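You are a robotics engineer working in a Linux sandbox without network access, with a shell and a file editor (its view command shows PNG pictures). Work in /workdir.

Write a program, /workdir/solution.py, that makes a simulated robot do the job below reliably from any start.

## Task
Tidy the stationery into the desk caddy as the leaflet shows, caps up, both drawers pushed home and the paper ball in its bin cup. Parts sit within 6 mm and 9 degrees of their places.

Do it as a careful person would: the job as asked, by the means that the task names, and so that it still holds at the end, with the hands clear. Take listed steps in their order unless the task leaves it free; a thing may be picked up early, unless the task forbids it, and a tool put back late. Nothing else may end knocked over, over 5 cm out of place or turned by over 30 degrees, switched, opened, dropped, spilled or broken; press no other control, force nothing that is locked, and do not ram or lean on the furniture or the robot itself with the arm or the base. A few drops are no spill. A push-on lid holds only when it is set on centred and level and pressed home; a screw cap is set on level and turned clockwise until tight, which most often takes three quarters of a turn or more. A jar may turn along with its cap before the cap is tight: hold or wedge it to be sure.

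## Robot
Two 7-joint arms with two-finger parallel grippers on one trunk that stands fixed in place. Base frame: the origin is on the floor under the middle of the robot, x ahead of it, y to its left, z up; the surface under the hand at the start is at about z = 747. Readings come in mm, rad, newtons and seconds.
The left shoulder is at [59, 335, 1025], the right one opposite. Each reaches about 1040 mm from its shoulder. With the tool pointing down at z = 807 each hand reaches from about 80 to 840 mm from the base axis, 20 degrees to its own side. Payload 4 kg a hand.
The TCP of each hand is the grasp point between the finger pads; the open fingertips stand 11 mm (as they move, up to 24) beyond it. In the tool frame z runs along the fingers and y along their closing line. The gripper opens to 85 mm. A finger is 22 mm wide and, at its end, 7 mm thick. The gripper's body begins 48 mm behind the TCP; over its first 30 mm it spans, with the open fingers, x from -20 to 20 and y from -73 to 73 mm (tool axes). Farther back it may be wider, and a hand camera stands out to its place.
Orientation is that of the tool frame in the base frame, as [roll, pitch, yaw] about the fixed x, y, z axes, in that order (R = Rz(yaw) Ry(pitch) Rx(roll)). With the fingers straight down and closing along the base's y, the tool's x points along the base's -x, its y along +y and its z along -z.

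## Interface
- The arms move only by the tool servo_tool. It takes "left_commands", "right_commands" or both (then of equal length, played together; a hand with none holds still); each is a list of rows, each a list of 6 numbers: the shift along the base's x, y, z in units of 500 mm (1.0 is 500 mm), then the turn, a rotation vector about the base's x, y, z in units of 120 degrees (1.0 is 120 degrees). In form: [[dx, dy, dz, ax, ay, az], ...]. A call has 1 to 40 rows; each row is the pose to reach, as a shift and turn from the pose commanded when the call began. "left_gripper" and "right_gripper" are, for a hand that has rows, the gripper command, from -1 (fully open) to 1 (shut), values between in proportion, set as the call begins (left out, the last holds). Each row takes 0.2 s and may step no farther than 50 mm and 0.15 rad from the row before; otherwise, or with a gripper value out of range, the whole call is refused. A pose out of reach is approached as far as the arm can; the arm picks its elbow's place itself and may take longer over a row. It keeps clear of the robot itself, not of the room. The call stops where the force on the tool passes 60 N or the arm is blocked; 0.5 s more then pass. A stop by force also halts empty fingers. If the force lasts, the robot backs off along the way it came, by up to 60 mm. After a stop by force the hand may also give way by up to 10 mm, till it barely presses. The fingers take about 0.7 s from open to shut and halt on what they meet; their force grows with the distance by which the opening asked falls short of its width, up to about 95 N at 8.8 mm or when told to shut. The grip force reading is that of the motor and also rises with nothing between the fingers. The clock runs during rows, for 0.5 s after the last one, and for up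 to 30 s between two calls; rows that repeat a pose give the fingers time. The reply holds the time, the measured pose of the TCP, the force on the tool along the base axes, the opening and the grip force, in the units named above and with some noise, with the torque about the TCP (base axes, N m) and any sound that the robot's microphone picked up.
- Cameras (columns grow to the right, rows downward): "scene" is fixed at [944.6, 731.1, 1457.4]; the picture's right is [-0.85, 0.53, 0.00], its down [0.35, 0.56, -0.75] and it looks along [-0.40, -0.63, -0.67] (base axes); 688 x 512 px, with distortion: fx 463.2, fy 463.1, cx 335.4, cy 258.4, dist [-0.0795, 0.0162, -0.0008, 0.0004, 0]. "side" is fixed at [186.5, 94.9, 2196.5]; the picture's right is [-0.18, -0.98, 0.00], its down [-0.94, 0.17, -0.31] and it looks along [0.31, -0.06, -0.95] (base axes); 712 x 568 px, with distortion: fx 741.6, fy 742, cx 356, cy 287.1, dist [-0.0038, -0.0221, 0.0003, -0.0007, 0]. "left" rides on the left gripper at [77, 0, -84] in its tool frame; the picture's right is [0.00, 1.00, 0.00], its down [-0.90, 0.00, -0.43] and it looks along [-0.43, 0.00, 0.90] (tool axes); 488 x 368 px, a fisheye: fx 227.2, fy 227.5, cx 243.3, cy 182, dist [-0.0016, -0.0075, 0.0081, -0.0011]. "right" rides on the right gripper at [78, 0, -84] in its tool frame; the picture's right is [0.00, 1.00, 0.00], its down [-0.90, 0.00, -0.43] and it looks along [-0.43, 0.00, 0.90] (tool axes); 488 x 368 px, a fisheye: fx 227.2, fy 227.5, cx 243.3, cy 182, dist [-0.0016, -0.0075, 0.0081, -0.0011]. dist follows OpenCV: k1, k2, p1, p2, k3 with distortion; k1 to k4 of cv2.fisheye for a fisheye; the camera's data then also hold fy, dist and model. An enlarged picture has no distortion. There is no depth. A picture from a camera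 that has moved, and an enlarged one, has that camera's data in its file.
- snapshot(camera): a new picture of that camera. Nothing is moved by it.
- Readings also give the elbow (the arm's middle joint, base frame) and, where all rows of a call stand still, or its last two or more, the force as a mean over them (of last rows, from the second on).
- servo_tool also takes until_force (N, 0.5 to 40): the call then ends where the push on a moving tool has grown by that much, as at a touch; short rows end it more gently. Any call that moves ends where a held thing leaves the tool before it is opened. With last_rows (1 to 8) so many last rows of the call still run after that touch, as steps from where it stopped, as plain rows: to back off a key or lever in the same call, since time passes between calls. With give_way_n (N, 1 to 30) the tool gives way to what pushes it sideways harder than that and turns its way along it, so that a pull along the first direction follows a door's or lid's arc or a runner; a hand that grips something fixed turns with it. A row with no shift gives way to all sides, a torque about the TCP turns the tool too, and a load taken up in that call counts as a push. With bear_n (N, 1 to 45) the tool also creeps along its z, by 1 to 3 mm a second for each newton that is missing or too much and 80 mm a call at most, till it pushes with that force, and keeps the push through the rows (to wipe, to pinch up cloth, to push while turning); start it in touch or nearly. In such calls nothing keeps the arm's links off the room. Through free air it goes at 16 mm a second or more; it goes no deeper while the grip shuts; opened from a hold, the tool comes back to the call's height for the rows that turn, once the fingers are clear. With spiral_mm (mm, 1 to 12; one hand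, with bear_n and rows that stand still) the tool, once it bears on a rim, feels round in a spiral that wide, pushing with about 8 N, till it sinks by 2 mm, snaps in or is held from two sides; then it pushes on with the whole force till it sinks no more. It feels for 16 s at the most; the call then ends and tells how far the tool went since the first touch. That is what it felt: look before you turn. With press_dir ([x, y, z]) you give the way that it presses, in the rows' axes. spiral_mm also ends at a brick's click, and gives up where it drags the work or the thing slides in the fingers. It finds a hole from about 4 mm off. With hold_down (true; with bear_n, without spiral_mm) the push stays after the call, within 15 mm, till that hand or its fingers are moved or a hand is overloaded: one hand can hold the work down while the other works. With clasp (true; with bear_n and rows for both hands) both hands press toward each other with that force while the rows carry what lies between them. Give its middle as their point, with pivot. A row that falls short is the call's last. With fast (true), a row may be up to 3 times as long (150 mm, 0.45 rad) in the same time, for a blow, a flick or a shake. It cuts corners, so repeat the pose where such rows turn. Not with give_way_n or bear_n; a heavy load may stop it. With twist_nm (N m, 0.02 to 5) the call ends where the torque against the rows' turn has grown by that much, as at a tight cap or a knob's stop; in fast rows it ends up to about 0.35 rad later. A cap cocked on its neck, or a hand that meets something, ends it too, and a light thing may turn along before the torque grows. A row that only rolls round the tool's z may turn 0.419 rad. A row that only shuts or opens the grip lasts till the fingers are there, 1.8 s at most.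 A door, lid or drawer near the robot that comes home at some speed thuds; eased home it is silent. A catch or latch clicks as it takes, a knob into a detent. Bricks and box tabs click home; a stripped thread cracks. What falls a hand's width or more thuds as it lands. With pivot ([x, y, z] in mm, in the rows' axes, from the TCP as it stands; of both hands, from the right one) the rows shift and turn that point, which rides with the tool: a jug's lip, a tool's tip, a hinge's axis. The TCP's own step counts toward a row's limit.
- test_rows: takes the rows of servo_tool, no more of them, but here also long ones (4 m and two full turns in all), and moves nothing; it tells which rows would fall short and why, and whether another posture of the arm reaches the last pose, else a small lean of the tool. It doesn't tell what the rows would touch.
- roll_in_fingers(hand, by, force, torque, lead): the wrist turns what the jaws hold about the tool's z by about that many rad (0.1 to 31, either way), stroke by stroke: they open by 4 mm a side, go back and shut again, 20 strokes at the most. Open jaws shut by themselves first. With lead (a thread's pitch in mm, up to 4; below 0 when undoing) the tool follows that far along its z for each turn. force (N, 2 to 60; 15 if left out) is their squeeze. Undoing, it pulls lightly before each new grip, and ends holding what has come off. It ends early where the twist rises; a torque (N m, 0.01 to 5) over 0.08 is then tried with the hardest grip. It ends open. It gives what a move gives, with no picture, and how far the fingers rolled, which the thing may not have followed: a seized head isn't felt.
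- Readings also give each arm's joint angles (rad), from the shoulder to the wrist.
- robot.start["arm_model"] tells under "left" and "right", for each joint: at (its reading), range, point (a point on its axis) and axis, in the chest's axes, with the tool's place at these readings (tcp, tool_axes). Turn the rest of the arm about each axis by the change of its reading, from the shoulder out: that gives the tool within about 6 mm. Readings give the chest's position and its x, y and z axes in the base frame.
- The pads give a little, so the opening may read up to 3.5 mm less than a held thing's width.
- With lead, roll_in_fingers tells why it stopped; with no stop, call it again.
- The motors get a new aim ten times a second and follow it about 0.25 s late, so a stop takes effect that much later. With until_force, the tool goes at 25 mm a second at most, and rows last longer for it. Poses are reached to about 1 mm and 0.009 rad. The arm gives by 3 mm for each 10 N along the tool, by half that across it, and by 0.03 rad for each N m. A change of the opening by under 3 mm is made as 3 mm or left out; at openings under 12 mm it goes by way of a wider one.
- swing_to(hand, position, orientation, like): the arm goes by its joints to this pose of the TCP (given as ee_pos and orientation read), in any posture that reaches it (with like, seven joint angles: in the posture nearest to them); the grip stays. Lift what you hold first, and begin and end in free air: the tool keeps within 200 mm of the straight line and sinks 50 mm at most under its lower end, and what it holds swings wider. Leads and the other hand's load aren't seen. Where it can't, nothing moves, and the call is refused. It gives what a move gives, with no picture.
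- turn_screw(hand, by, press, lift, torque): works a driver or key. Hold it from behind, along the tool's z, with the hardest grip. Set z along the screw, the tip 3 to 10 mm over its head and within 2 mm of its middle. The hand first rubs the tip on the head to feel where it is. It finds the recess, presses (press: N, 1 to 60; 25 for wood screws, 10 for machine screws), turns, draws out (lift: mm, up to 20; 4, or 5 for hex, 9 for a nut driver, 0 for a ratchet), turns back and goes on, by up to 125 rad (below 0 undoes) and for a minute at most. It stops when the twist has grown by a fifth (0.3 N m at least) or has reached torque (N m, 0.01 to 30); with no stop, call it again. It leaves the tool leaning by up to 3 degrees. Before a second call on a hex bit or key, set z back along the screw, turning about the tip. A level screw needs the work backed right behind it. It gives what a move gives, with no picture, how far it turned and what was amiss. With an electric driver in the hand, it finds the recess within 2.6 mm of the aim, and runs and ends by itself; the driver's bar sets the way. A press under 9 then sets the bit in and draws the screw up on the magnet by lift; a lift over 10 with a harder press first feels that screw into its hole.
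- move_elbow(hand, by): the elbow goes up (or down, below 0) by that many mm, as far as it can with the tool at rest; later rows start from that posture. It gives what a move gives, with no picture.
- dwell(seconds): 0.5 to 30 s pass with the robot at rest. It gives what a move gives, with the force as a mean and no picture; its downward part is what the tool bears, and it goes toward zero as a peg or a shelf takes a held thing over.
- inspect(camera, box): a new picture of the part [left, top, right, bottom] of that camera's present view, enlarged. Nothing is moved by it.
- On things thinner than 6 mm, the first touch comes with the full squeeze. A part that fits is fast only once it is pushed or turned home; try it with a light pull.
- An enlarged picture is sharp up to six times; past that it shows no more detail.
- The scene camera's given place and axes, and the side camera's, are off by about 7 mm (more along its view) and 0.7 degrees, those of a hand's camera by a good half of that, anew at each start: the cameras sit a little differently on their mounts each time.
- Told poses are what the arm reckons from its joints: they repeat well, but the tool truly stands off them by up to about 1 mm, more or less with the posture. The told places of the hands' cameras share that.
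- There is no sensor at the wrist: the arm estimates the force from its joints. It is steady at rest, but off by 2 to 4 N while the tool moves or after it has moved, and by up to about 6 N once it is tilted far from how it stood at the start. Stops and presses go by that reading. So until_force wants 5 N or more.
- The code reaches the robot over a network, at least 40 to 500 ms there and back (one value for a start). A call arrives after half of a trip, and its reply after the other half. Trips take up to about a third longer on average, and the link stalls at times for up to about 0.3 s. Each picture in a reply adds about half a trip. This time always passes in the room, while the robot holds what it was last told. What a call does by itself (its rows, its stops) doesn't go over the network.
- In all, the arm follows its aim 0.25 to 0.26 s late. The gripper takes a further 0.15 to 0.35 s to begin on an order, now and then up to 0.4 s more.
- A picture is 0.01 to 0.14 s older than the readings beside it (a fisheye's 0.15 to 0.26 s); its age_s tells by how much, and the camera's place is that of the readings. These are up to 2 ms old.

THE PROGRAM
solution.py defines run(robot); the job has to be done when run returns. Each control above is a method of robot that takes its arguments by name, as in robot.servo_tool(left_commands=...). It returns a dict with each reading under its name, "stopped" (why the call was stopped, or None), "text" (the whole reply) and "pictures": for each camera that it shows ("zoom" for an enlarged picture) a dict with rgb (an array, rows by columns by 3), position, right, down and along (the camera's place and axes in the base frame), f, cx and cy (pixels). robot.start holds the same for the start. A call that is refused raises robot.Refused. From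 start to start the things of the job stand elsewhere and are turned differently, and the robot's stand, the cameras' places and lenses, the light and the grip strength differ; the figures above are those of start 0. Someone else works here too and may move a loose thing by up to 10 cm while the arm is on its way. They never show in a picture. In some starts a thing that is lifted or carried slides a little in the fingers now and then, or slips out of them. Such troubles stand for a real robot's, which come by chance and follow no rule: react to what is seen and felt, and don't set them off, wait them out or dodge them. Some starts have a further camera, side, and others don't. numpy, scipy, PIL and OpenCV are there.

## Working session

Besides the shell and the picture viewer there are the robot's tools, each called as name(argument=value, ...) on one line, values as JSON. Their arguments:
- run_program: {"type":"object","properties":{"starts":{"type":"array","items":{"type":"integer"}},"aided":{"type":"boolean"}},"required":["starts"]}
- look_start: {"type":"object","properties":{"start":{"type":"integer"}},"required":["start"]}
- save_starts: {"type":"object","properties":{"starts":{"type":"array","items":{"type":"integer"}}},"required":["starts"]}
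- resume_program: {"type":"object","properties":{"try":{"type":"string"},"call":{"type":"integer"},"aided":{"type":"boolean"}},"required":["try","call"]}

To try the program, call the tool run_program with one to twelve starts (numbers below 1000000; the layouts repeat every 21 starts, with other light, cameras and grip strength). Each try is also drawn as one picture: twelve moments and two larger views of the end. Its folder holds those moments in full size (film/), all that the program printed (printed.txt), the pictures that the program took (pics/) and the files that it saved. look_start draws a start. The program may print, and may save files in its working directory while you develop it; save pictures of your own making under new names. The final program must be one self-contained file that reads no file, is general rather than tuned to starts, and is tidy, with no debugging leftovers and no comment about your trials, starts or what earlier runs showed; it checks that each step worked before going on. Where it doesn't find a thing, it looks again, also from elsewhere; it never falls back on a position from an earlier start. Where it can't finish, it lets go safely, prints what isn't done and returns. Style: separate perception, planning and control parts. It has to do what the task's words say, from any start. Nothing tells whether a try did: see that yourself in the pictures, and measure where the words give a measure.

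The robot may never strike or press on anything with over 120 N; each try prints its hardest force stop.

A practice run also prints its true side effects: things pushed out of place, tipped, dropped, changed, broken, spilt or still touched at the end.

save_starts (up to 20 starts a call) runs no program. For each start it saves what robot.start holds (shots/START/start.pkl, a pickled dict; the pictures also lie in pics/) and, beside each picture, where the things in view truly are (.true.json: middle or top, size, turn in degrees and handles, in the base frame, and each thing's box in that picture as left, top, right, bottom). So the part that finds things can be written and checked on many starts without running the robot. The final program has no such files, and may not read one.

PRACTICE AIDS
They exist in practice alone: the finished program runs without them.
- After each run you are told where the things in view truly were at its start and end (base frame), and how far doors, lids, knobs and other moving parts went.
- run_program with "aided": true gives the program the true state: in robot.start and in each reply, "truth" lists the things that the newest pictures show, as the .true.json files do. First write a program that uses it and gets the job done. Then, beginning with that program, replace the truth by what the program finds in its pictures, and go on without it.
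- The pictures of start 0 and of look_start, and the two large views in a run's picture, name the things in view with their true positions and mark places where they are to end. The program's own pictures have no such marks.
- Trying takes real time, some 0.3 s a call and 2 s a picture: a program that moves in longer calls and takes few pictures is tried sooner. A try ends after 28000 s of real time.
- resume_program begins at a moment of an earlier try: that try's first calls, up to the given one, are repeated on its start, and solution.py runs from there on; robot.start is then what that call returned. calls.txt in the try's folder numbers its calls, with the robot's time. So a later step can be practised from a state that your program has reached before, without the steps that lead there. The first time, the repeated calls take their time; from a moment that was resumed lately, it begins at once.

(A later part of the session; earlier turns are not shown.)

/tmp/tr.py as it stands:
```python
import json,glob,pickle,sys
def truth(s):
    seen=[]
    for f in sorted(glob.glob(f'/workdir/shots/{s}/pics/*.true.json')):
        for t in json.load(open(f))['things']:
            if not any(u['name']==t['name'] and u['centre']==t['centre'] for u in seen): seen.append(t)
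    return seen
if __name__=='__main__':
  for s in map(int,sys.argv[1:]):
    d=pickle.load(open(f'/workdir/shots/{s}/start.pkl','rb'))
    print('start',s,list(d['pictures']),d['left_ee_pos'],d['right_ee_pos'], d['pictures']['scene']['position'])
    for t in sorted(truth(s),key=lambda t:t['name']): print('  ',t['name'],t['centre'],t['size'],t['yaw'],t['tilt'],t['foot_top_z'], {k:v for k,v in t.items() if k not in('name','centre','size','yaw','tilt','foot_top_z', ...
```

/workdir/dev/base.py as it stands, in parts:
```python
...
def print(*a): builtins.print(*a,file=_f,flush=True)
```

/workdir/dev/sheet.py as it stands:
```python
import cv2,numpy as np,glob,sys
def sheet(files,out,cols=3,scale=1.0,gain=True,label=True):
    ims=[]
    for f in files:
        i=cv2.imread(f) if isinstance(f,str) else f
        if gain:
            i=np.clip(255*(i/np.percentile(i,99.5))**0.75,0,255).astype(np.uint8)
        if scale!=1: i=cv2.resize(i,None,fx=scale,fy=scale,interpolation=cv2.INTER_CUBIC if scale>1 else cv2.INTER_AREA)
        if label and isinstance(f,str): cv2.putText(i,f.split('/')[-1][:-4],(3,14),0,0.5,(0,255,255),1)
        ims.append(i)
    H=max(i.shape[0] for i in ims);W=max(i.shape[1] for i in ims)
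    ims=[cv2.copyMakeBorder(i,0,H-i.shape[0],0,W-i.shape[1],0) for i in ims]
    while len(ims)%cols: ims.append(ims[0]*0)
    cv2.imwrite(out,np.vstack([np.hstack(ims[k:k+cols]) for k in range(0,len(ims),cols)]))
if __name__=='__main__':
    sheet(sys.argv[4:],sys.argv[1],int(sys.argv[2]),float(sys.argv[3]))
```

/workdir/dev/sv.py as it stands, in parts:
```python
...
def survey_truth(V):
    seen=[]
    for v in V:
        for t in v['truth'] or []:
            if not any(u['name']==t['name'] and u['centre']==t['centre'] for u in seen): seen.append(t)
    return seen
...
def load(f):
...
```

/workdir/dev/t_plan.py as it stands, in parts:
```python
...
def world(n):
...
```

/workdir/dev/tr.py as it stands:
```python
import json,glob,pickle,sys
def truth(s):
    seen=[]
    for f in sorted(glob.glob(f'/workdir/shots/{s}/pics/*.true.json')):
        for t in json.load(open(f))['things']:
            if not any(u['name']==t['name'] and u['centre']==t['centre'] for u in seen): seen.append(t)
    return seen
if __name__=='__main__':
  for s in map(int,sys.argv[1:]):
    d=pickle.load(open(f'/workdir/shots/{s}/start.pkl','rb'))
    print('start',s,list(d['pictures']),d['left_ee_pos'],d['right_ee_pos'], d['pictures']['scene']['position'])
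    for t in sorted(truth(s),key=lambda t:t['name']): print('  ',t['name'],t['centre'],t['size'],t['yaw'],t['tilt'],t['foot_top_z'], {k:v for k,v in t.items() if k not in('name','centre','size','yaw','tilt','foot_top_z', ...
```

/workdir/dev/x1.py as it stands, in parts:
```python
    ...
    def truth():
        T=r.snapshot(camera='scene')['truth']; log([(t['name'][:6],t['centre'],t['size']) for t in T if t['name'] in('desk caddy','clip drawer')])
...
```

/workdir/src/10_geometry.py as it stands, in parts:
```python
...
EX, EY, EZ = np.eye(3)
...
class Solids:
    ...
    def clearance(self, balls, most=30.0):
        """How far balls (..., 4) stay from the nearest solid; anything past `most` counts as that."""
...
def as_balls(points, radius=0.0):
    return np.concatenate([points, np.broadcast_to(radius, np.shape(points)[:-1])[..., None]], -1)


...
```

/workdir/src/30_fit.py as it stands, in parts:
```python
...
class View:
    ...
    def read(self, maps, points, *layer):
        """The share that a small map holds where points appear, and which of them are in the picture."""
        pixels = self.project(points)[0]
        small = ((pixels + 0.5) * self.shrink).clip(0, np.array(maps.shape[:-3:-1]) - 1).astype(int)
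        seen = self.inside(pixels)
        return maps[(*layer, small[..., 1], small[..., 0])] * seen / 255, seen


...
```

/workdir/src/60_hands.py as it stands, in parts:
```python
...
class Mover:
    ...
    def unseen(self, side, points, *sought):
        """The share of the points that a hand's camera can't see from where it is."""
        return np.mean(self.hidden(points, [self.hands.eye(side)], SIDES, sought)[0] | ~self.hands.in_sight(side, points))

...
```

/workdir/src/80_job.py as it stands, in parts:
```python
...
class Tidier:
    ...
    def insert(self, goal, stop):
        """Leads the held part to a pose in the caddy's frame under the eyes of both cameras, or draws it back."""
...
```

```bash
cd /workdir && cat src/30_fit.py src/32_search.py
```

```text
# ======================================================================================
# Perception
# ======================================================================================

# Hue (degrees), saturation and brightness of each colour against the desk's white, with soft limits.
COLOURS = {"green": ((112, 160), (0.33, 1), (0.15, 9)), "teal": ((162, 208), (0.35, 1), (0.15, 9)),
           "blue": ((220, 255), (0.33, 1), (0.15, 9)), "pink": ((-48, 0), (0.22, 0.55), (0.3, 9)),
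           "red": ((-22, 15), (0.42, 1), (0.15, 9)), "red hinge": ((-22, 15), (0.42, 1), (0.3, 9)),
           "orange": ((10, 36), (0.5, 1), (0.3, 9)), "yellow": ((41, 70), (0.38, 1), (0.25, 9)),
           "beige": ((24, 62), (0.13, 0.38), (0.3, 9)), "dark": (None, (-1, 0.33), (-1, 0.58)),
           "pale": (None, (-1, 0.16), (0.55, 9)), "grey": (None, (-1, 0.18), (0.36, 9)),
           "crumpled": (None, (-1, 0.18), (0.5, 9)),
           "band": (None, (-1, 0.36), (-1, 0.48)), "steel": (None, (-1, 0.42), (-1, 0.6))}


def within(values, limits, softness):
    return np.clip(np.minimum(values - limits[0], limits[1] - values) / softness + 0.5, 0, 1)


def told_pose(reading, side):
    return frame(Rotation.from_euler("xyz", reading[side + "_orientation"]).as_matrix(), reading[side + "_ee_pos"])


def camera_pose(picture):
    axes = np.array([picture[axis] for axis in ("right", "down", "along")]).T
    return frame(Rotation.from_matrix(axes).as_matrix(), picture["position"])


class Camera(Unknown):
    """A hand camera: its pose is the error of its mount, in the tool's axes."""

    white = np.full(3, 128, np.float32)


class View:
    """An enlarged picture of a hand camera. The mount's error and the arm's correct its told pose."""

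    def __init__(self, picture, tool, camera, balls, distance):
        self.image = cv2.GaussianBlur(picture["rgb"].astype(np.float32), (0, 0), 0.7)
        self.size = np.array(self.image.shape[1::-1])
        self.focal, self.centre = picture["f"], np.array([picture["cx"], picture["cy"]])
        self.told = camera_pose(picture)
        self.tool, self.camera, self.balls = tool, camera, balls
        self.error = Unknown()
        grey = self.image.mean(-1)
        self.grain = max(0.15, 1.5 * np.median(np.abs(grey[:, 2:] - grey[:, :-2])))
        self.shrink = min(1.0, 1.1 * distance / self.focal)
        self._likeness = {}

    @property
    def pose(self):
        axes = self.tool[:3, :3]
        pose = frame(axes @ self.camera.pose[:3, :3] @ axes.T @ self.told[:3, :3],
                     self.told[:3, 3] + axes @ self.camera.pose[:3, 3])
        return frame(self.error.pose[:3, :3] @ pose[:3, :3], pose[:3, 3] + self.error.pose[:3, 3])

    @property
    def eye(self):
        return self.pose[:3, 3]

    def project(self, points):
        """Pixels and depths of points (..., 3)."""
        pose = self.pose
        local = (points - pose[:3, 3]) @ pose[:3, :3]
        depth = np.maximum(local[..., 2], 1e-3)
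        return self.centre + self.focal * local[..., :2] / depth[..., None], depth

    def rays(self, pixels):
        return unit(np.c_[(pixels - self.centre) / self.focal, np.ones(len(pixels))]) @ self.pose[:3, :3].T

    def inside(self, pixels, border=3):
        u, v = pixels[..., 0], pixels[..., 1]
        return (u > border) & (v > border) & (u < self.size[0] - 1 - border) & (v < self.size[1] - 1 - border)

    def sample(self, pixels):
        """The picture's colours at pixels (n, m, 2)."""
        return cv2.remap(self.image, pixels.astype(np.float32), None, cv2.INTER_LINEAR, borderMode=cv2.BORDER_REPLICATE)

    def shows(self, points, solids):
        """Which points lie in the picture with neither the robot nor one of the solids before them."""
        seen = self.inside(self.project(points)[0])
        seen[seen] = ~balls_hide(self.balls, points[seen], self.eye)
        seen[seen] = ~solids.hides(points[seen], self.eye)
        return seen

    @cached_property
    def small(self):
        """The picture at about a pixel to the millimetre, with the desk's white as 1."""
        small = cv2.resize(self.image, None, fx=self.shrink, fy=self.shrink, interpolation=cv2.INTER_AREA)
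        small /= self.camera.white
        return small / np.clip(np.percentile(small.mean(-1), 75), 0.75, 1.4)

    @cached_property
    def slopes(self):
        """How clearly an edge runs through each small pixel, and the direction of its normal."""
        level = np.log(self.small + 0.15)
        dx, dy = cv2.Sobel(level, -1, 1, 0) / 8, cv2.Sobel(level, -1, 0, 1) / 8
        xx, yy, xy = np.mean(dx * dx, -1), np.mean(dy * dy, -1), np.mean(dx * dy, -1)
        steep = np.sqrt(xx + yy)
        steep -= cv2.blur(cv2.erode(steep, np.ones((7, 7))), (5, 5))
        return np.clip((steep - 1.5 * np.median(steep)) / 0.022, 0, 1), 0.5 * np.arctan2(2 * xy, xx - yy)

    @cached_property
    def edges(self):
        """For each of eight directions of a normal, how near an edge lies to each small pixel (0 to 255)."""
        clear, normal = self.slopes
        maps = []
        for direction in np.arange(8) * np.pi / 8:
            along = cv2.blur(clear * np.clip(np.cos(2 * (normal - direction)), 0, 1) ** 2, (3, 3))
            spread = cv2.GaussianBlur(cv2.dilate(along, np.ones((3, 3))), (0, 0), 1.6)
            maps.append(np.clip(400 * (spread - 0.5 * cv2.blur(spread, (17, 17))), 0, 255).astype(np.uint8))
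        return np.array(maps)

    def likeness(self, colour):
        """How like that colour each small pixel is (0 to 255)."""
        if colour not in self._likeness:
            hue, saturation, value = cv2.split(cv2.cvtColor(self.small, cv2.COLOR_RGB2HSV))
            hues, saturations, values = COLOURS[colour]
            like = within(saturation, saturations, 0.08) * within(value, values, 0.14)
            if hues:
                like *= within((hue - np.mean(hues) + 180) % 360 - 180 + np.mean(hues), hues, 10)
            if colour == "crumpled":
                like *= within(cv2.blur(self.slopes[0], (7, 7)), (0.2, 9), 0.3)
            self._likeness[colour] = (255 * like).astype(np.uint8)
        return self._likeness[colour]

    def read(self, maps, points, *layer):
        """The share that a small map holds where points appear, and which of them are in the picture."""
        pixels = self.project(points)[0]
        small = ((pixels + 0.5) * self.shrink).clip(0, np.array(maps.shape[:-3:-1]) - 1).astype(int)
        seen = self.inside(pixels)
        return maps[(*layer, small[..., 1], small[..., 0])] * seen / 255, seen


def balls_hide(balls, points, eye):
    """Which points have one of the balls (x, y, z, radius) between themselves and the eye."""
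    balls = balls[np.linalg.norm(balls[:, :3] - eye, axis=1) > balls[:, 3] + 12]
    way, centres = points - eye, balls[:, :3] - eye
    length = np.linalg.norm(way, axis=1, keepdims=True)
    ahead = way / length @ centres.T
    at = np.clip(ahead, 0, length)
    return (np.sum(centres ** 2, 1) - 2 * at * ahead + at ** 2 < (balls[:, 3] + 1.0) ** 2).any(1)


def outline(edges, eye):
    """Where edge points show from an eye (..., 1, 3) in their own frame, and how much each counts."""
    points, along, first, second, radius = edges[:, :3], edges[:, 3:6], edges[:, 6:9], edges[:, 9:12], edges[:, 12:]
    distance = np.linalg.norm(eye - points, axis=-1, keepdims=True)
    sight = (eye - points) / distance
    a, b = np.sum(first * sight, -1, keepdims=True), np.sum(second * sight, -1, keepdims=True)
    all_round, crease = ~first.any(-1, keepdims=True), a * b > 0
    out = np.where(crease, first + second, np.abs(b) * first + np.abs(a) * second)
    out = unit(np.where(all_round, unit(np.cross(along, sight)) + radius / distance * sight, out))
    weight = np.where(crease, np.clip(1 - radius / 1.2, 0, 1), 1.0) * (all_round | (np.maximum(a, b) > 0.12))
    return points + radius * out, weight[..., 0] * (np.abs(np.sum(along * sight, -1)) < 0.96)


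class Match:
    """The picture's edges found beside a thing's edge points in one view, up to `reach` pixels off."""

    PEAKS = 3

    def __init__(self, thing, view, others, reach):
        self.thing, self.view = thing, view
        points, weight = outline(thing.shape.edges, apply(inverse(thing.pose), [view.eye]) / thing.scale)
        world = apply(thing.pose, points * thing.scale)
        lifted = world + 0.8 * unit(view.eye - world)
        keep = weight > 0
        self.facing = weight.sum()
        keep[keep] = view.shows(lifted[keep], others + thing.solids(-0.9))
        self.points, self.weight = points[keep], weight[keep]
        self.pixels, depth = view.project(world[keep])
        self.fineness = view.focal / depth
        ahead = world[keep] + thing.shape.edges[keep, 3:6] @ thing.pose[:3, :3].T
        tangent = unit(view.project(ahead)[0] - self.pixels)
        self.normal = tangent[:, ::-1] * [1, -1]
        self.offsets, self.strength = np.zeros((2, len(depth), self.PEAKS))
        if len(depth):
            self._search(tangent, int(np.ceil(reach)) + 2)

    def _search(self, tangent, reach):
        line = self.pixels[:, None] + np.arange(-reach - 1, reach + 2)[:, None] * self.normal[:, None]
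        profile = sum(self.view.sample(line + side * tangent[:, None]) for side in (-3, -1, 1, 3)) / 4
        slope = np.sqrt(np.mean((profile[:, 2:] - profile[:, :-2]) ** 2, -1))
        before, here, after = slope[:, :-2], slope[:, 1:-1], slope[:, 2:]
        ground = ndimage.minimum_filter1d(slope, 9)[:, 1:-1]
        height = np.where((here > before) & (here >= after), here - 0.5 * ground, 0)
        place = np.arange(1 - reach, reach) + 0.5 * (after - before) / np.maximum(2 * here - before - after, 1e-6)
        level = height ** 2 / (height ** 2 + (2.5 * self.view.grain + 1) ** 2)
        level *= (height / np.maximum(height.max(1, keepdims=True), 1e-6)) ** 0.3
        best = np.argsort(-level * np.exp(-0.7 * (place / reach).clip(-1, 1) ** 2), 1)[:, :self.PEAKS]
        self.strength = np.take_along_axis(level, best, 1)
        self.offsets = np.take_along_axis(place, best, 1) * (self.strength > 0)

    def pull(self, width):
        """World points, how far in pixels each should move along its normal, and with what weight."""
        world = apply(self.thing.pose, self.points * self.thing.scale)
        moved = np.sum((self.view.project(world)[0] - self.pixels) * self.normal, 1)
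        miss = self.offsets - moved[:, None]
        belief = self.strength * np.exp(-0.5 * (miss / width) ** 2)
        total = belief.sum(1)
        return world, np.sum(belief * miss, 1) / (total + 1e-9), self.weight * total / (total + 0.25)

    def effects(self, world):
        """For each unknown, how many pixels the points move along their normals as it changes."""
        view, pose = self.view, self.view.pose
        local = (world - pose[:3, 3]) @ pose[:3, :3]
        inward = -np.sum(self.normal * local[:, :2], 1) / local[:, 2]
        gradient = np.c_[self.normal, inward] @ pose[:3, :3].T * (view.focal / local[:, 2:])
        lever = world - self.thing.pose[:3, 3]
        spin, none = np.cross(world - pose[:3, 3], gradient), np.zeros(len(world))
        yield self.thing, np.c_[gradient, np.cross(lever, gradient), np.sum(lever * gradient, 1)]
        yield view.error, -np.c_[gradient, spin, none]
        yield view.camera, -np.c_[gradient @ view.tool[:3, :3], spin @ view.tool[:3, :3], none]

    def support(self):
        """The weight of the edge points that lie on an edge of the picture, and of all of them."""
        width = np.maximum(1.0, self.thing.shape.slack * self.fineness)[:, None]
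        near = self.strength * np.exp(-0.5 * (self.offsets / width) ** 2)
        return np.array([np.sum(self.weight * near.max(1, initial=0)), self.weight.sum()])


def doubt(shift=0.0, tilt=0.0, scale=0.0, axes=np.eye(3)):
    """Likely changes of an unknown: mm along and degrees about the given axes, and a share of its size."""
    matrix = np.zeros((7, 7))
    matrix[:3, :3], matrix[3:6, 3:6], matrix[6, 6] = axes * shift, axes * np.radians(tilt), scale
    return matrix[:, matrix.any(0)]


def fresh_errors(views, shift=0.4, tilt=0.04):
    """Forgets what fits have made of the arm's error in each view, and gives the doubts about it."""
    for view in views:
        view.error = Unknown()
    return {view.error: doubt(shift, tilt) for view in views}


def matches(things, views, others, reach):
    """Each thing matched in each view that shows it, with how many pixels an edge may be off."""
    for thing in things:
        blockers = sum((other.solids(1.0) for other in things if other is not thing), others)
        for view in views:
            fineness = view.focal / max(view.project(thing.middle)[1], 60)
            width = max(0.7, fineness * max(0.5 * reach, thing.shape.slack / 2))
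            match = Match(thing, view, blockers, min(2.5 * width, 60))
            if len(match.points) > 3:
                yield match, width


def fit(things, views, doubts, others, reaches=(4, 2, 1, 0.5)):
    """Moves the unknowns in `doubts` until the things' edges lie on those in the views.

    Edges are sought within each of `reaches` (mm) in turn; `others` are the solids that may hide them.
    """
    columns, count = {}, 0
    for unknown, likely in doubts.items():
        columns[unknown] = slice(count, count + likely.shape[1])
        count += likely.shape[1]
    change = np.zeros(count)
    for reach in reaches:
        found = list(matches(things, views, others, reach))
        for _ in range(4):
            normal, target = np.eye(count), -change
            for match, width in found:
                world, miss, weight = match.pull(width)
                rows = np.zeros((len(world), count))
                for unknown, block in match.effects(world):
                    if unknown in doubts:
                        rows[:, columns[unknown]] = block @ doubts[unknown]
                weight = weight / (0.5 + width ** 2 + (0.4 * match.fineness) ** 2)
                normal += rows.T @ (rows * weight[:, None])
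                target = target + rows.T @ (weight * miss)
            step = np.linalg.solve(normal, target)
            change += step
            for unknown, likely in doubts.items():
                move = likely @ step[columns[unknown]]
                unknown.pose, unknown.scale = nudged(unknown.pose, move[:6]), unknown.scale * (1 + move[6])


def support(thing, views, others):
    """The share of a thing's edges that the views bear out."""
    found, sought = sum((match.support() for match, _ in matches([thing], views, others, 1.2)), np.array([0.0, 4.0]))
    return found / sought


def grade(thing, views, others):
    """How well the views bear out both the edges and the colours of a thing (0 to 1)."""
    points = apply(thing.pose, thing.shape.patches[:, :3] * thing.scale)
    normals = thing.shape.patches[:, 3:] @ thing.pose[:3, :3].T
    tally = {colour: np.zeros(2) for colour in thing.shape.colours}
    for view in views:
        seen = np.sum(normals * unit(view.eye - points), 1) > 0.25
        seen[seen] = view.shows((points + 0.6 * normals)[seen], others + thing.solids(-0.3))
        for colour in tally:
            like, _ = view.read(view.likeness(colour), points[seen & (thing.shape.colours == colour)])
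            tally[colour] += like.sum(), len(like)
    like, count = np.array(list(tally.values())).T
    trust = count / (count + 2) / np.where(count < 0.3 * count.max(), 2, 1)
    colours = np.sum(trust * like / np.maximum(count, 1)) / max(trust.sum(), 0.3)
    return support(thing, views, others) * (0.3 + 0.7 * colours)
def agreement(thing, poses, shifts, views):
    """Roughly how well the views agree with the thing at each of the poses moved by each of the shifts."""
    shape, scale = thing.shape, thing.scale
    edges = shape.edges[::len(shape.edges) // 130 + 1]
    sums = np.zeros((4, len(poses), len(shifts)))
    for view in views:
        eyes = apply(inverse(poses), [view.eye - shifts.mean(0)]) / scale
        points, weight = outline(edges, eyes)
        order = np.argsort(-weight, 1)[:, :np.count_nonzero(weight, 1).max()]
        points, weight = np.take_along_axis(points, order[..., None], 1), np.take_along_axis(weight, order, 1)
        world = apply(poses, points * scale)
        middle = world + shifts.mean(0)
        ahead = edges[order, 3:6] @ np.swapaxes(poses[:, :3, :3], 1, 2)
        tangent = view.project(middle + ahead)[0] - view.project(middle)[0]
        direction = np.rint(np.arctan2(tangent[..., 0], -tangent[..., 1]) * 8 / np.pi).astype(int) % 8
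        near, seen = view.read(view.edges, world[:, None] + shifts[:, None], direction[:, None])
        sums[:2] += np.sum(near * weight[:, None], -1), np.sum(seen * weight[:, None], -1) + 0.1 * weight.sum(1)[:, None]
        for colour in set(shape.colours):
            patches = shape.patches[shape.colours == colour]
            patches = patches[::len(patches) // 40 + 1]
            facing = np.sum(patches[:, 3:] * unit(eyes - patches[:, :3]), -1)[:, None] > 0.25
            like, seen = view.read(view.likeness(colour), apply(poses, patches[:, :3] * scale)[:, None] + shifts[:, None])
            sums[2:] += np.sum(like * facing, -1), np.sum(seen * facing, -1)
    return sums[0] / (sums[1] + 1) * sums[2] / (sums[3] + 1)


def promising(thing, spots, views, others):
    """Which of the spots have the thing's colour and some edges about them in the views that show them."""
    names, counts = np.unique(thing.shape.colours, return_counts=True)
    votes, voters = np.zeros((2, len(spots)))
    across = int(np.ptp(thing.shape.solids.bounds(), axis=0).min() * 0.5) + 12
    for view in views:
        like = cv2.blur(cv2.dilate(view.likeness(names[counts.argmax()]), np.ones((9, 9))), (across, across))
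        busy = cv2.blur(view.slopes[0], (across + 16, across + 16))
        sign, seen = view.read(np.uint8(255) * ((like > 50) & (busy > 0.05)), spots)
        seen[seen] = view.shows(spots[seen], others)
        votes += sign * seen
        voters += seen
    return votes > 0.6 * voters


def sightings(thing, views, others, low, high, level, ups):
    """The likeliest poses, best first, for the thing resting on a level top between two corners."""
    step = 4.0 + thing.radius / 50
    scored = []
    for up in ups:
        upright = abs(up[2]) > 0.9
        count = 1 if upright and thing.kind.turns == ROUND else int(np.clip(1.2 * thing.radius, 36, 90))
        poses = thing.resting(up, np.arange(count) * 2 * np.pi / count)
        height = thing.shape.solids.placed(poses[0], thing.scale).bounds()[1][2]
        lift = EZ * min(0.6 * height, 50)
        spots = grid(np.arange(low[0], high[0], step), np.arange(low[1], high[1], step), [level])
        spots = spots[promising(thing, spots + lift, views, others)]
        keys = spots[:, :2] // (12 * step)
        for key in np.unique(keys, axis=0):
            shifts = spots[np.all(keys == key, 1)]
            scores = agreement(thing, poses, shifts, best_views(shifts.mean(0) + lift, views, others))
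            scored += peaks(scores, poses, shifts)
    return distinct(thing, best_first(scored))


def best_first(scored):
    return sorted(scored, key=lambda entry: -entry[0])


def peaks(scores, poses, shifts):
    """Score and pose for the best shift of each pose, and for the best pose at each of the better shifts."""
    pairs = {*enumerate(scores.argmax(1)), *((scores[:, j].argmax(), j) for j in np.argsort(-scores.max(0))[:30])}
    return [(scores[i, j], shifted(poses[i], shifts[j])) for i, j in sorted(pairs)]


def slips(thing, tool, views):
    """The likeliest poses, best first, for a held thing that has slid or turned between the pads."""
    spins = frame(turn(EY, np.radians(np.arange(-90, 91, 5))))
    poses = tool @ spins @ inverse(tool) @ thing.pose
    shifts = grid(np.arange(-28, 29, 4), [0], np.arange(-28, 29, 4)) @ tool[:3, :3].T
    return distinct(thing, best_first(peaks(agreement(thing, poses, shifts, views), poses, shifts)), (6, 8))


def best_views(point, views, others, count=3):
    """The views that show a point nearest to their middle."""
    showing = [view for view in views if view.shows(point[None], others)[0]]
    return sorted(showing, key=lambda view: np.abs(view.project(point)[0] - view.size / 2).max())[:count]


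def likeness_gap(thing, first, second):
    """How far two poses of a thing are apart (mm, degrees), turns that look alike aside."""
    middle = [thing.shape.centre * thing.scale]
    distance = np.linalg.norm(apply(first, middle) - apply(second, middle))
    if thing.kind.turns == ROUND:
        return distance, np.degrees(np.arccos(np.clip(first[:3, 2] @ second[:3, 2], -1, 1)))
    return distance, min(gap(first @ twin, second)[1] for twin in thing.kind.twins)


def distinct(thing, ranked, apart=(14, 25), count=6):
    """The best of the scored poses that differ from one another by so many mm or degrees."""
    kept = []
    for score, pose in ranked[:400]:
        if score < 0.5 * ranked[0][0] or len(kept) == count:
            break
        if all(np.any(np.greater(likeness_gap(thing, pose, other), apart)) for other in kept):
            kept.append(pose)
    return kept


def common_points(views):
    """Points in the room that two neighbouring views both show."""
    sift, points = cv2.SIFT_create(1500, contrastThreshold=0.02), []
    marks = [sift.detectAndCompute(view.image.mean(-1).astype(np.uint8), None) for view in views]
    for (a, (spots_a, codes_a)), (b, (spots_b, codes_b)) in itertools.combinations(zip(views, marks), 2):
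        base = b.eye - a.eye
        if not 60 < np.linalg.norm(base) < 260 or min(len(spots_a), len(spots_b)) < 8:
            continue
        pairs = [m for m, n in cv2.BFMatcher().knnMatch(codes_a, codes_b, 2) if m.distance < 0.8 * n.distance]
        first = a.rays(np.reshape([spots_a[m.queryIdx].pt for m in pairs], (-1, 2)))
        second = b.rays(np.reshape([spots_b[m.trainIdx].pt for m in pairs], (-1, 2)))
        across = np.cross(first, second)
        reach = np.sum(np.cross(base, second) * across, 1) / (np.sum(across ** 2, 1) + 1e-9)
        met = (np.abs(unit(across) @ base) < 6) & (reach > 120) & (reach < 900)
        points += list((a.eye + reach[:, None] * first)[met])
    return np.reshape(points, (-1, 3))


def find_leaflet(views, level):
    """The leaflet's leaning board, with the stand behind it, as a solid; None if no such board shows."""
    points = common_points(views)
    points = points[(points[:, 2] > level + 15) & (points[:, 2] < level + 330)]
    board, rng = points[:0], np.random.default_rng(0)
    for _ in range(600 if len(points) > 12 else 0):
        a, b, c = points[rng.choice(len(points), 3, replace=False)]
        normal = unit(np.cross(b - a, c - a))
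        on = points[np.abs((points - a) @ normal) < 5]
        if 0.2 < abs(normal[2]) < 0.85 and len(on) > len(board):
            board = on
    if len(board) < 25:
        return None
    centre = board.mean(0)
    normal = np.linalg.svd(board - centre, full_matrices=False)[2][2]
    normal *= np.sign(normal[2])
    along = unit(np.cross(EZ, normal))
    up = np.cross(normal, along)
    places = np.sort((board - centre) @ along)
    run = max(np.split(places, np.flatnonzero(np.diff(places) > 60) + 1), key=len)
    margin = max(30, (430 - np.ptp(run)) / 1.5)
    foot, top = (level + np.array([0, 295]) - centre[2]) / up[2]
    slab = block((run[0] - margin, foot - 10, -180), (run[-1] + margin, top, 4))
    return slab.placed(frame(np.c_[along, up, normal], centre))
```

```bash
cd /workdir && cat > /tmp/l.py <<'E'
import sys
sys.path.insert(0,'/workdir/dev')
__name__='x'
exec(open('/workdir/dev/t_plan.py').read())
for n in range(21):
    d,arms=world(n)
    c=d.caddy.pose
    yaw=np.degrees(np.arctan2(c[1,0],c[0,0]))
    L=d.leaflet.poses[0] if len(d.leaflet.poses) else None
    front=-c[:3,1]
    mouth=c[:3,3]+front*70
    print(n,'caddy',c[:3,3].round(),'yaw',round(yaw),'front',front[:2].round(2),'leaflet',L[:3,3].round() if L is not None else None,'far',d.unseen.poses[0,0,3]-d.unseen.halves[0,0], 'leaflet clear from mouth+100', d.leaflet.clearance(as_balls((mouth+front*100+20*EZ)[None]),400).round())
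E
OMP_NUM_THREADS=1 python3 /tmp/l.py; cat dev/sv.py
```

```text
0 caddy [709.   1. 748.] yaw -82 front [-0.99 -0.14] leaflet [909. 371. 846.] far 1005.0750362048375 leaflet clear from mouth+100 [282.]
1 caddy [662. -28. 757.] yaw -89 front [-1.   -0.02] leaflet None far 953.0100046668985 leaflet clear from mouth+100 [400.]
2 caddy [ 763. -140.  746.] yaw -103 front [-0.97  0.22] leaflet [1066.   79.  845.] far 1042.872483993031 leaflet clear from mouth+100 [263.]
3 caddy [711.  -9. 741.] yaw -98 front [-0.99  0.14] leaflet [1059.  262.  840.] far 1002.0 leaflet clear from mouth+100 [358.]
4 caddy [ 717. -192.  750.] yaw -105 front [-0.97  0.26] leaflet [1064.  -75.  849.] far 995.8565948943942 leaflet clear from mouth+100 [330.]
5 caddy [ 675. -259.  754.] yaw 7 front [ 0.12 -0.99] leaflet [1026.   67.  853.] far 1007.5626358247528 leaflet clear from mouth+100 [324.]
6 caddy [ 696. -192.  759.] yaw 93 front [1.   0.05] leaflet None far 983.97167115192 leaflet clear from mouth+100 [400.]
7 caddy [651.  14. 743.] yaw -84 front [-0.99 -0.1 ] leaflet [966. 282. 842.] far 947.0 leaflet clear from mouth+100 [349.]
8 caddy [610.  18. 745.] yaw 17 front [ 0.29 -0.96] leaflet None far 947.7470248119721 leaflet clear from mouth+100 [400.]
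9 caddy [ 584. -105.  750.] yaw 16 front [ 0.28 -0.96] leaflet None far 1019.6492431503025 leaflet clear from mouth+100 [400.]
10 caddy [693. -79. 758.] yaw 31 front [ 0.52 -0.86] leaflet None far 1020.4932015064537 leaflet clear from mouth+100 [400.]
11 caddy [500.  72. 757.] yaw -4 front [-0.07 -1.  ] leaflet None far 930.0 leaflet clear from mouth+100 [400.]
12 caddy [574. 149. 759.] yaw -79 front [-0.98 -0.19] leaflet None far 937.0 leaflet clear from mouth+100 [400.]
13 caddy [680. -68. 742.] yaw 96 front [0.99 0.1 ] leaflet [919. 296. 841.] far 965.9405241219761 leaflet clear from mouth+100 [119.]
14 caddy [ 622. -143.  742.] yaw -87 front [-1.   -0.05] leaflet [899. 121. 841.] far 930.0 leaflet clear from mouth+100 [283.]
15 caddy [ 623. -116.  760.] yaw 4 front [ 0.07 -1.  ] leaflet [935. 198. 858.] far 953.5378440222821 leaflet clear from mouth+100 [289.]
16 caddy [810. -88. 755.] yaw -163 front [-0.29  0.96] leaflet [962. 223. 853.] far 1059.468097712445 leaflet clear from mouth+100 [34.]
17 caddy [ 757. -170.  748.] yaw -101 front [-0.98  0.19] leaflet [1062.   45.  846.] far 1038.8922444236869 leaflet clear from mouth+100 [284.]
18 caddy [728. -98. 753.] yaw 7 front [ 0.12 -0.99] leaflet [916. 347. 852.] far 1061.575326858394 leaflet clear from mouth+100 [379.]
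19 caddy [ 746. -135.  758.] yaw -128 front [-0.79  0.62] leaflet [970. 267. 857.] far 1009.6575654935905 leaflet clear from mouth+100 [185.]
20 caddy [833. -99. 756.] yaw 168 front [0.21 0.98] leaflet [950. 262. 854.] far 1081.4517796183932 leaflet clear from mouth+100 [-37.]
exec(open('/workdir/dev/lib.py').read())
from sheet import sheet
SURVEYS=sorted(glob.glob('/workdir/runs/01[01]_start*/views.pkl'))
KINDS={k.name:k for st in leaflet_steps() for k in st}; KINDS['caddy']=Kind('caddy',caddy_shape())
def survey_truth(V):
    seen=[]
    for v in V:
        for t in v['truth'] or []:
            if not any(u['name']==t['name'] and u['centre']==t['centre'] for u in seen): seen.append(t)
    return seen
NAMES={'desk caddy':'caddy','pocket punch':'punch','pocket stapler':'stapler','sticky tape':'tape'}
def true_things(T):
    c=[t for t in T if t['name']=='desk caddy'][0]; s=c['size'][0]/263.5
    Z=np.mean([t['foot_top_z'][0] for t in T if t['name'] in('pocket punch','pocket stapler','memo block','staple box')]); out={}
    dr=sorted([t for t in T if t['name']=='clip drawer'],key=lambda t:t['centre'][1])
    mk=sorted([t for t in T if t['name']=='board marker'],key=lambda t:t['yaw'])
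    for t in T:
        if 'leaflet' in t['name'] or 'flap' in t['name']: continue
        n=NAMES.get(t['name'],t['name']); R=turn(EZ,np.radians(t['yaw'])); p=np.r_[t['centre'][:2],Z]
        if n=='clip drawer': n='black drawer' if t is dr[0] else 'grey drawer'
        if n=='caddy': p=p-R[:,0]*42*s+[0,0,t['centre'][2]-48.2*s-Z]
        if n=='board marker':
            n='green marker' if t is mk[0] else 'orange marker'; R=R@turn(EX,-np.pi/2); p=p+EZ*8.3*s-R[:,2]*63.4*s
        out[n]=Thing(KINDS[n],frame(R,p),s)
    return out,Z,s

def load(f):
    V=pickle.load(open(f,'rb')); T=survey_truth(V); th,Z,s=true_things(T)
    cams={h:Camera() for h in('left','right')}
    for v in V: v['v']=View(v['pic'],v['tool'][v['hand']],cams[v['hand']],NOBALLS,500)
    tiles=[v['v'] for v in V if v['tag']=='tile']
    for h,c in cams.items(): c.white=np.median(np.concatenate([v.image[::8,::8].reshape(-1,3) for v in tiles if v.camera is c]),0)
    L=[t for t in T if 'leaflet' in t['name']][0]
    return V,th,Z,s,cams,tiles,L
```

```bash
cd /workdir && ls shots/20/pics shots/16/pics && python3 -c "
import cv2,numpy as np
ims=[]
for n in (20,16,13,6):
    im=cv2.imread(f'shots/{n}/pics/'+[f for f in __import__('os').listdir(f'shots/{n}/pics') if f.endswith('scene.png')][0]); ims.append(cv2.resize(im,(688,512)))
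cv2.imwrite('my/a.png',np.vstack([np.hstack(ims[:2]),np.hstack(ims[2:])]))
"
```

```text
shots/16/pics:
000_left.json
000_left.png
000_left.true.json
000_right.json
000_right.png
000_right.true.json
000_scene.json
000_scene.png
000_scene.true.json
000_side.json
000_side.png
000_side.true.json

shots/20/pics:
000_left.json
000_left.png
000_left.true.json
000_right.json
000_right.png
000_right.true.json
000_scene.json
000_scene.png
000_scene.true.json
000_side.json
000_side.png
000_side.true.json
```

View /workdir/my/a.png

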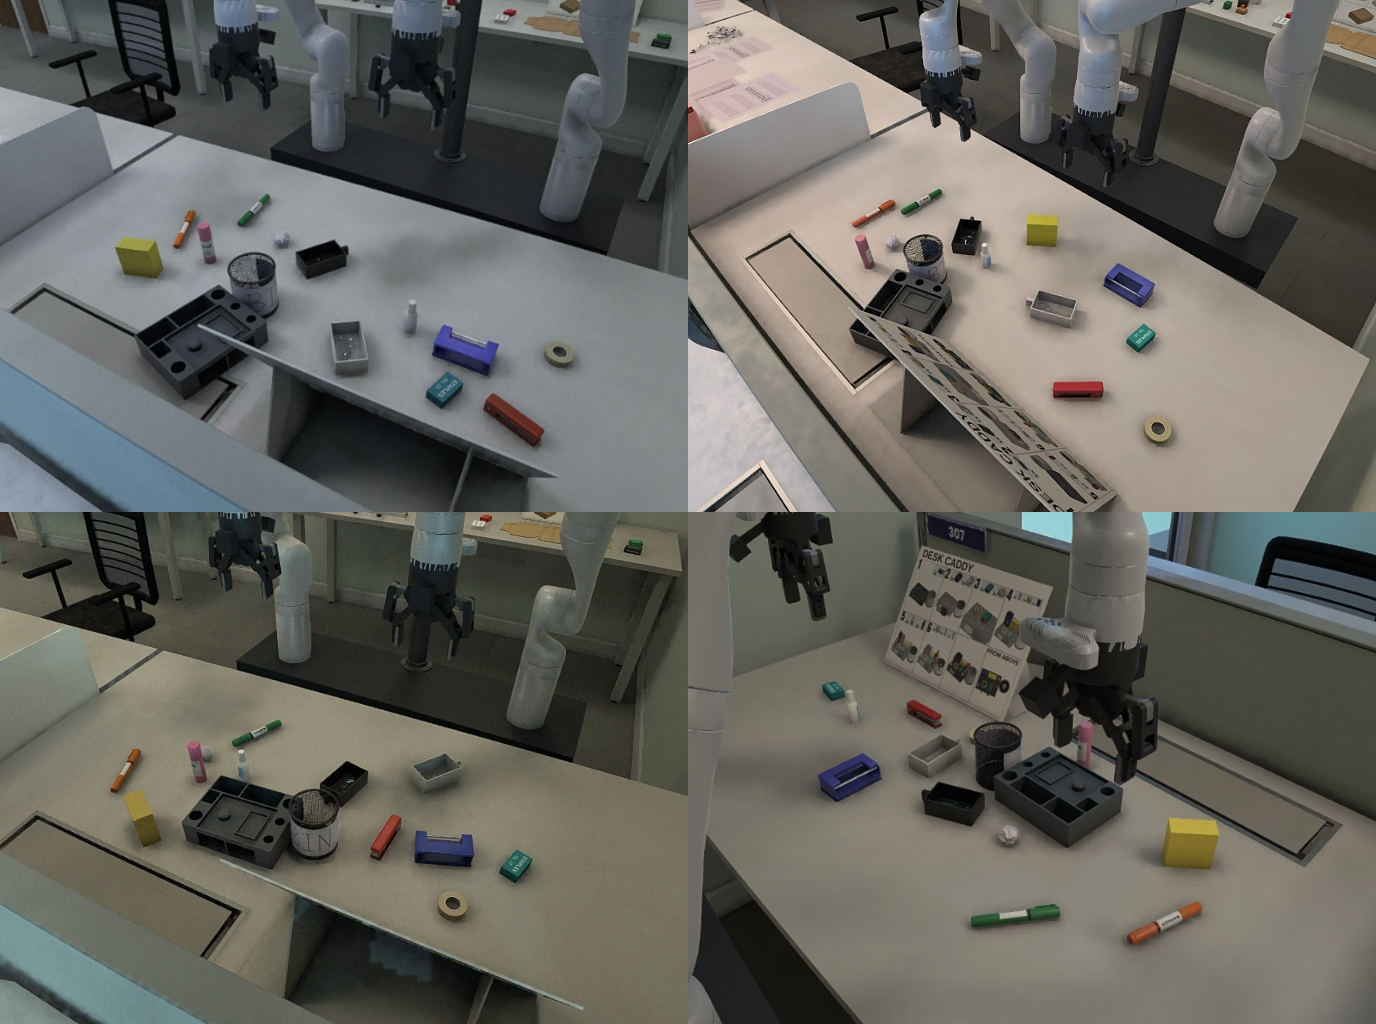

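```bash
cd /workdir && cat > /tmp/l.py <<'E'
import sys
sys.path.insert(0,'/workdir/dev')
__name__='x'
exec(open('/workdir/dev/t_plan.py').read())
for n in (16,37,20,13,34,6,27):
    T=truth(n)
    for t in T:
        if 'leaflet' in t['name'] or 'caddy' in t['name'] or 'flap' in t['name']: print(n,{k:v for k,v in t.items() if k not in('box',)})
for n in (58,62,55):
    for t in survey_truth(pickle.load(open(f'/workdir/runs/011_start{n}/views.pkl','rb'))):
        if 'leaflet' in t['name'] or 'caddy' in t['name'] or 'flap' in t['name']: print(n,{k:v for k,v in t.items() if k not in('box',)})
E
OMP_NUM_THREADS=1 python3 /tmp/l.py; ls runs
```

```text
16 {'name': 'desk caddy', 'centre': [770.0, -100.0, 803.0], 'size': [261.0, 137.0, 96.0], 'yaw': -163.0, 'tilt': 1, 'foot_top_z': [754.0, 852.0]}
37 {'name': 'desk caddy', 'centre': [770.0, -100.0, 803.0], 'size': [261.0, 137.0, 96.0], 'yaw': -163.0, 'tilt': 1, 'foot_top_z': [754.0, 852.0]}
20 {'name': 'desk caddy', 'centre': [792.0, -90.0, 804.0], 'size': [263.0, 138.0, 96.0], 'yaw': 168.0, 'tilt': 1, 'foot_top_z': [754.0, 853.0]}
13 {'name': 'desk caddy', 'centre': [676.0, -26.0, 791.0], 'size': [267.0, 141.0, 98.0], 'yaw': 96.0, 'tilt': 0, 'foot_top_z': [742.0, 840.0]}
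34 {'name': 'desk caddy', 'centre': [676.0, -26.0, 791.0], 'size': [267.0, 141.0, 98.0], 'yaw': 96.0, 'tilt': 0, 'foot_top_z': [742.0, 840.0]}
6 {'name': 'desk caddy', 'centre': [694.0, -152.0, 805.0], 'size': [254.0, 134.0, 93.0], 'yaw': 93.0, 'tilt': 0, 'foot_top_z': [759.0, 852.0]}
27 {'name': 'desk caddy', 'centre': [694.0, -152.0, 805.0], 'size': [254.0, 134.0, 93.0], 'yaw': 93.0, 'tilt': 0, 'foot_top_z': [759.0, 852.0]}
58 {'name': 'desk caddy', 'centre': [770.0, -100.0, 803.0], 'size': [261.0, 137.0, 96.0], 'yaw': -163.0, 'tilt': 1, 'foot_top_z': [754.0, 852.0]}
58 {'name': 'desk caddy leaflet', 'centre': [902.0, 227.0, 891.0], 'size': [431.0, 198.0, 272.0], 'yaw': -94.0, 'tilt': 0, 'foot_top_z': [754.0, 1027.0]}
58 {'name': 'end desk cable flap', 'centre': [900.0, -286.0, 755.0], 'handles': [[846.0, -282.0, 754.0]], 'moves': 'turns', 'axis': [0.08, 1.0, 0.0], 'pivot': [974.0, -42.0, 751.0], 'now': -0.0, 'shut_open': [0.0, 95.0]}
62 {'name': 'desk caddy', 'centre': [792.0, -90.0, 804.0], 'size': [263.0, 138.0, 96.0], 'yaw': 168.0, 'tilt': 1, 'foot_top_z': [754.0, 853.0]}
62 {'name': 'desk caddy leaflet', 'centre': [886.0, 258.0, 885.0], 'size': [412.0, 189.0, 260.0], 'yaw': -86.0, 'tilt': 0, 'foot_top_z': [755.0, 1015.0]}
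62 {'name': 'end desk cable flap', 'centre': [939.0, -244.0, 755.0], 'handles': [[885.0, -246.0, 755.0]], 'moves': 'turns', 'axis': [-0.05, 1.0, 0.0], 'pivot': [982.0, 8.0, 752.0], 'now': -0.0, 'shut_open': [0.0, 95.0]}
55 {'name': 'desk caddy', 'centre': [676.0, -26.0, 791.0], 'size': [267.0, 141.0, 98.0], 'yaw': 96.0, 'tilt': 0, 'foot_top_z': [742.0, 840.0]}
55 {'name': 'desk caddy leaflet', 'centre': [855.0, 295.0, 873.0], 'size': [413.0, 190.0, 261.0], 'yaw': -89.0, 'tilt': 0, 'foot_top_z': [742.0, 1003.0]}
55 {'name': 'end desk cable flap', 'centre': [906.0, -216.0, 743.0], 'handles': [[851.0, -217.0, 742.0]], 'moves': 'turns', 'axis': [-0.03, 1.0, 0.0], 'pivot': [954.0, 35.0, 739.0], 'now': -0.0, 'shut_open': [0.0, 95.0]}
002_start1
004_start1
005_start1
006_start0
006_start10
006_start11
006_start12
006_start2
006_start3
006_start4
006_start5
006_start6
006_start7
006_start8
006_start9
007_start7
008_start7
009_start42
010_start42
011_start44
011_start45
011_start46
011_start47
011_start55
011_start56
011_start57
011_start58
011_start59
011_start60
011_start61
011_start62
012_start1
013_start1
014_start1
```

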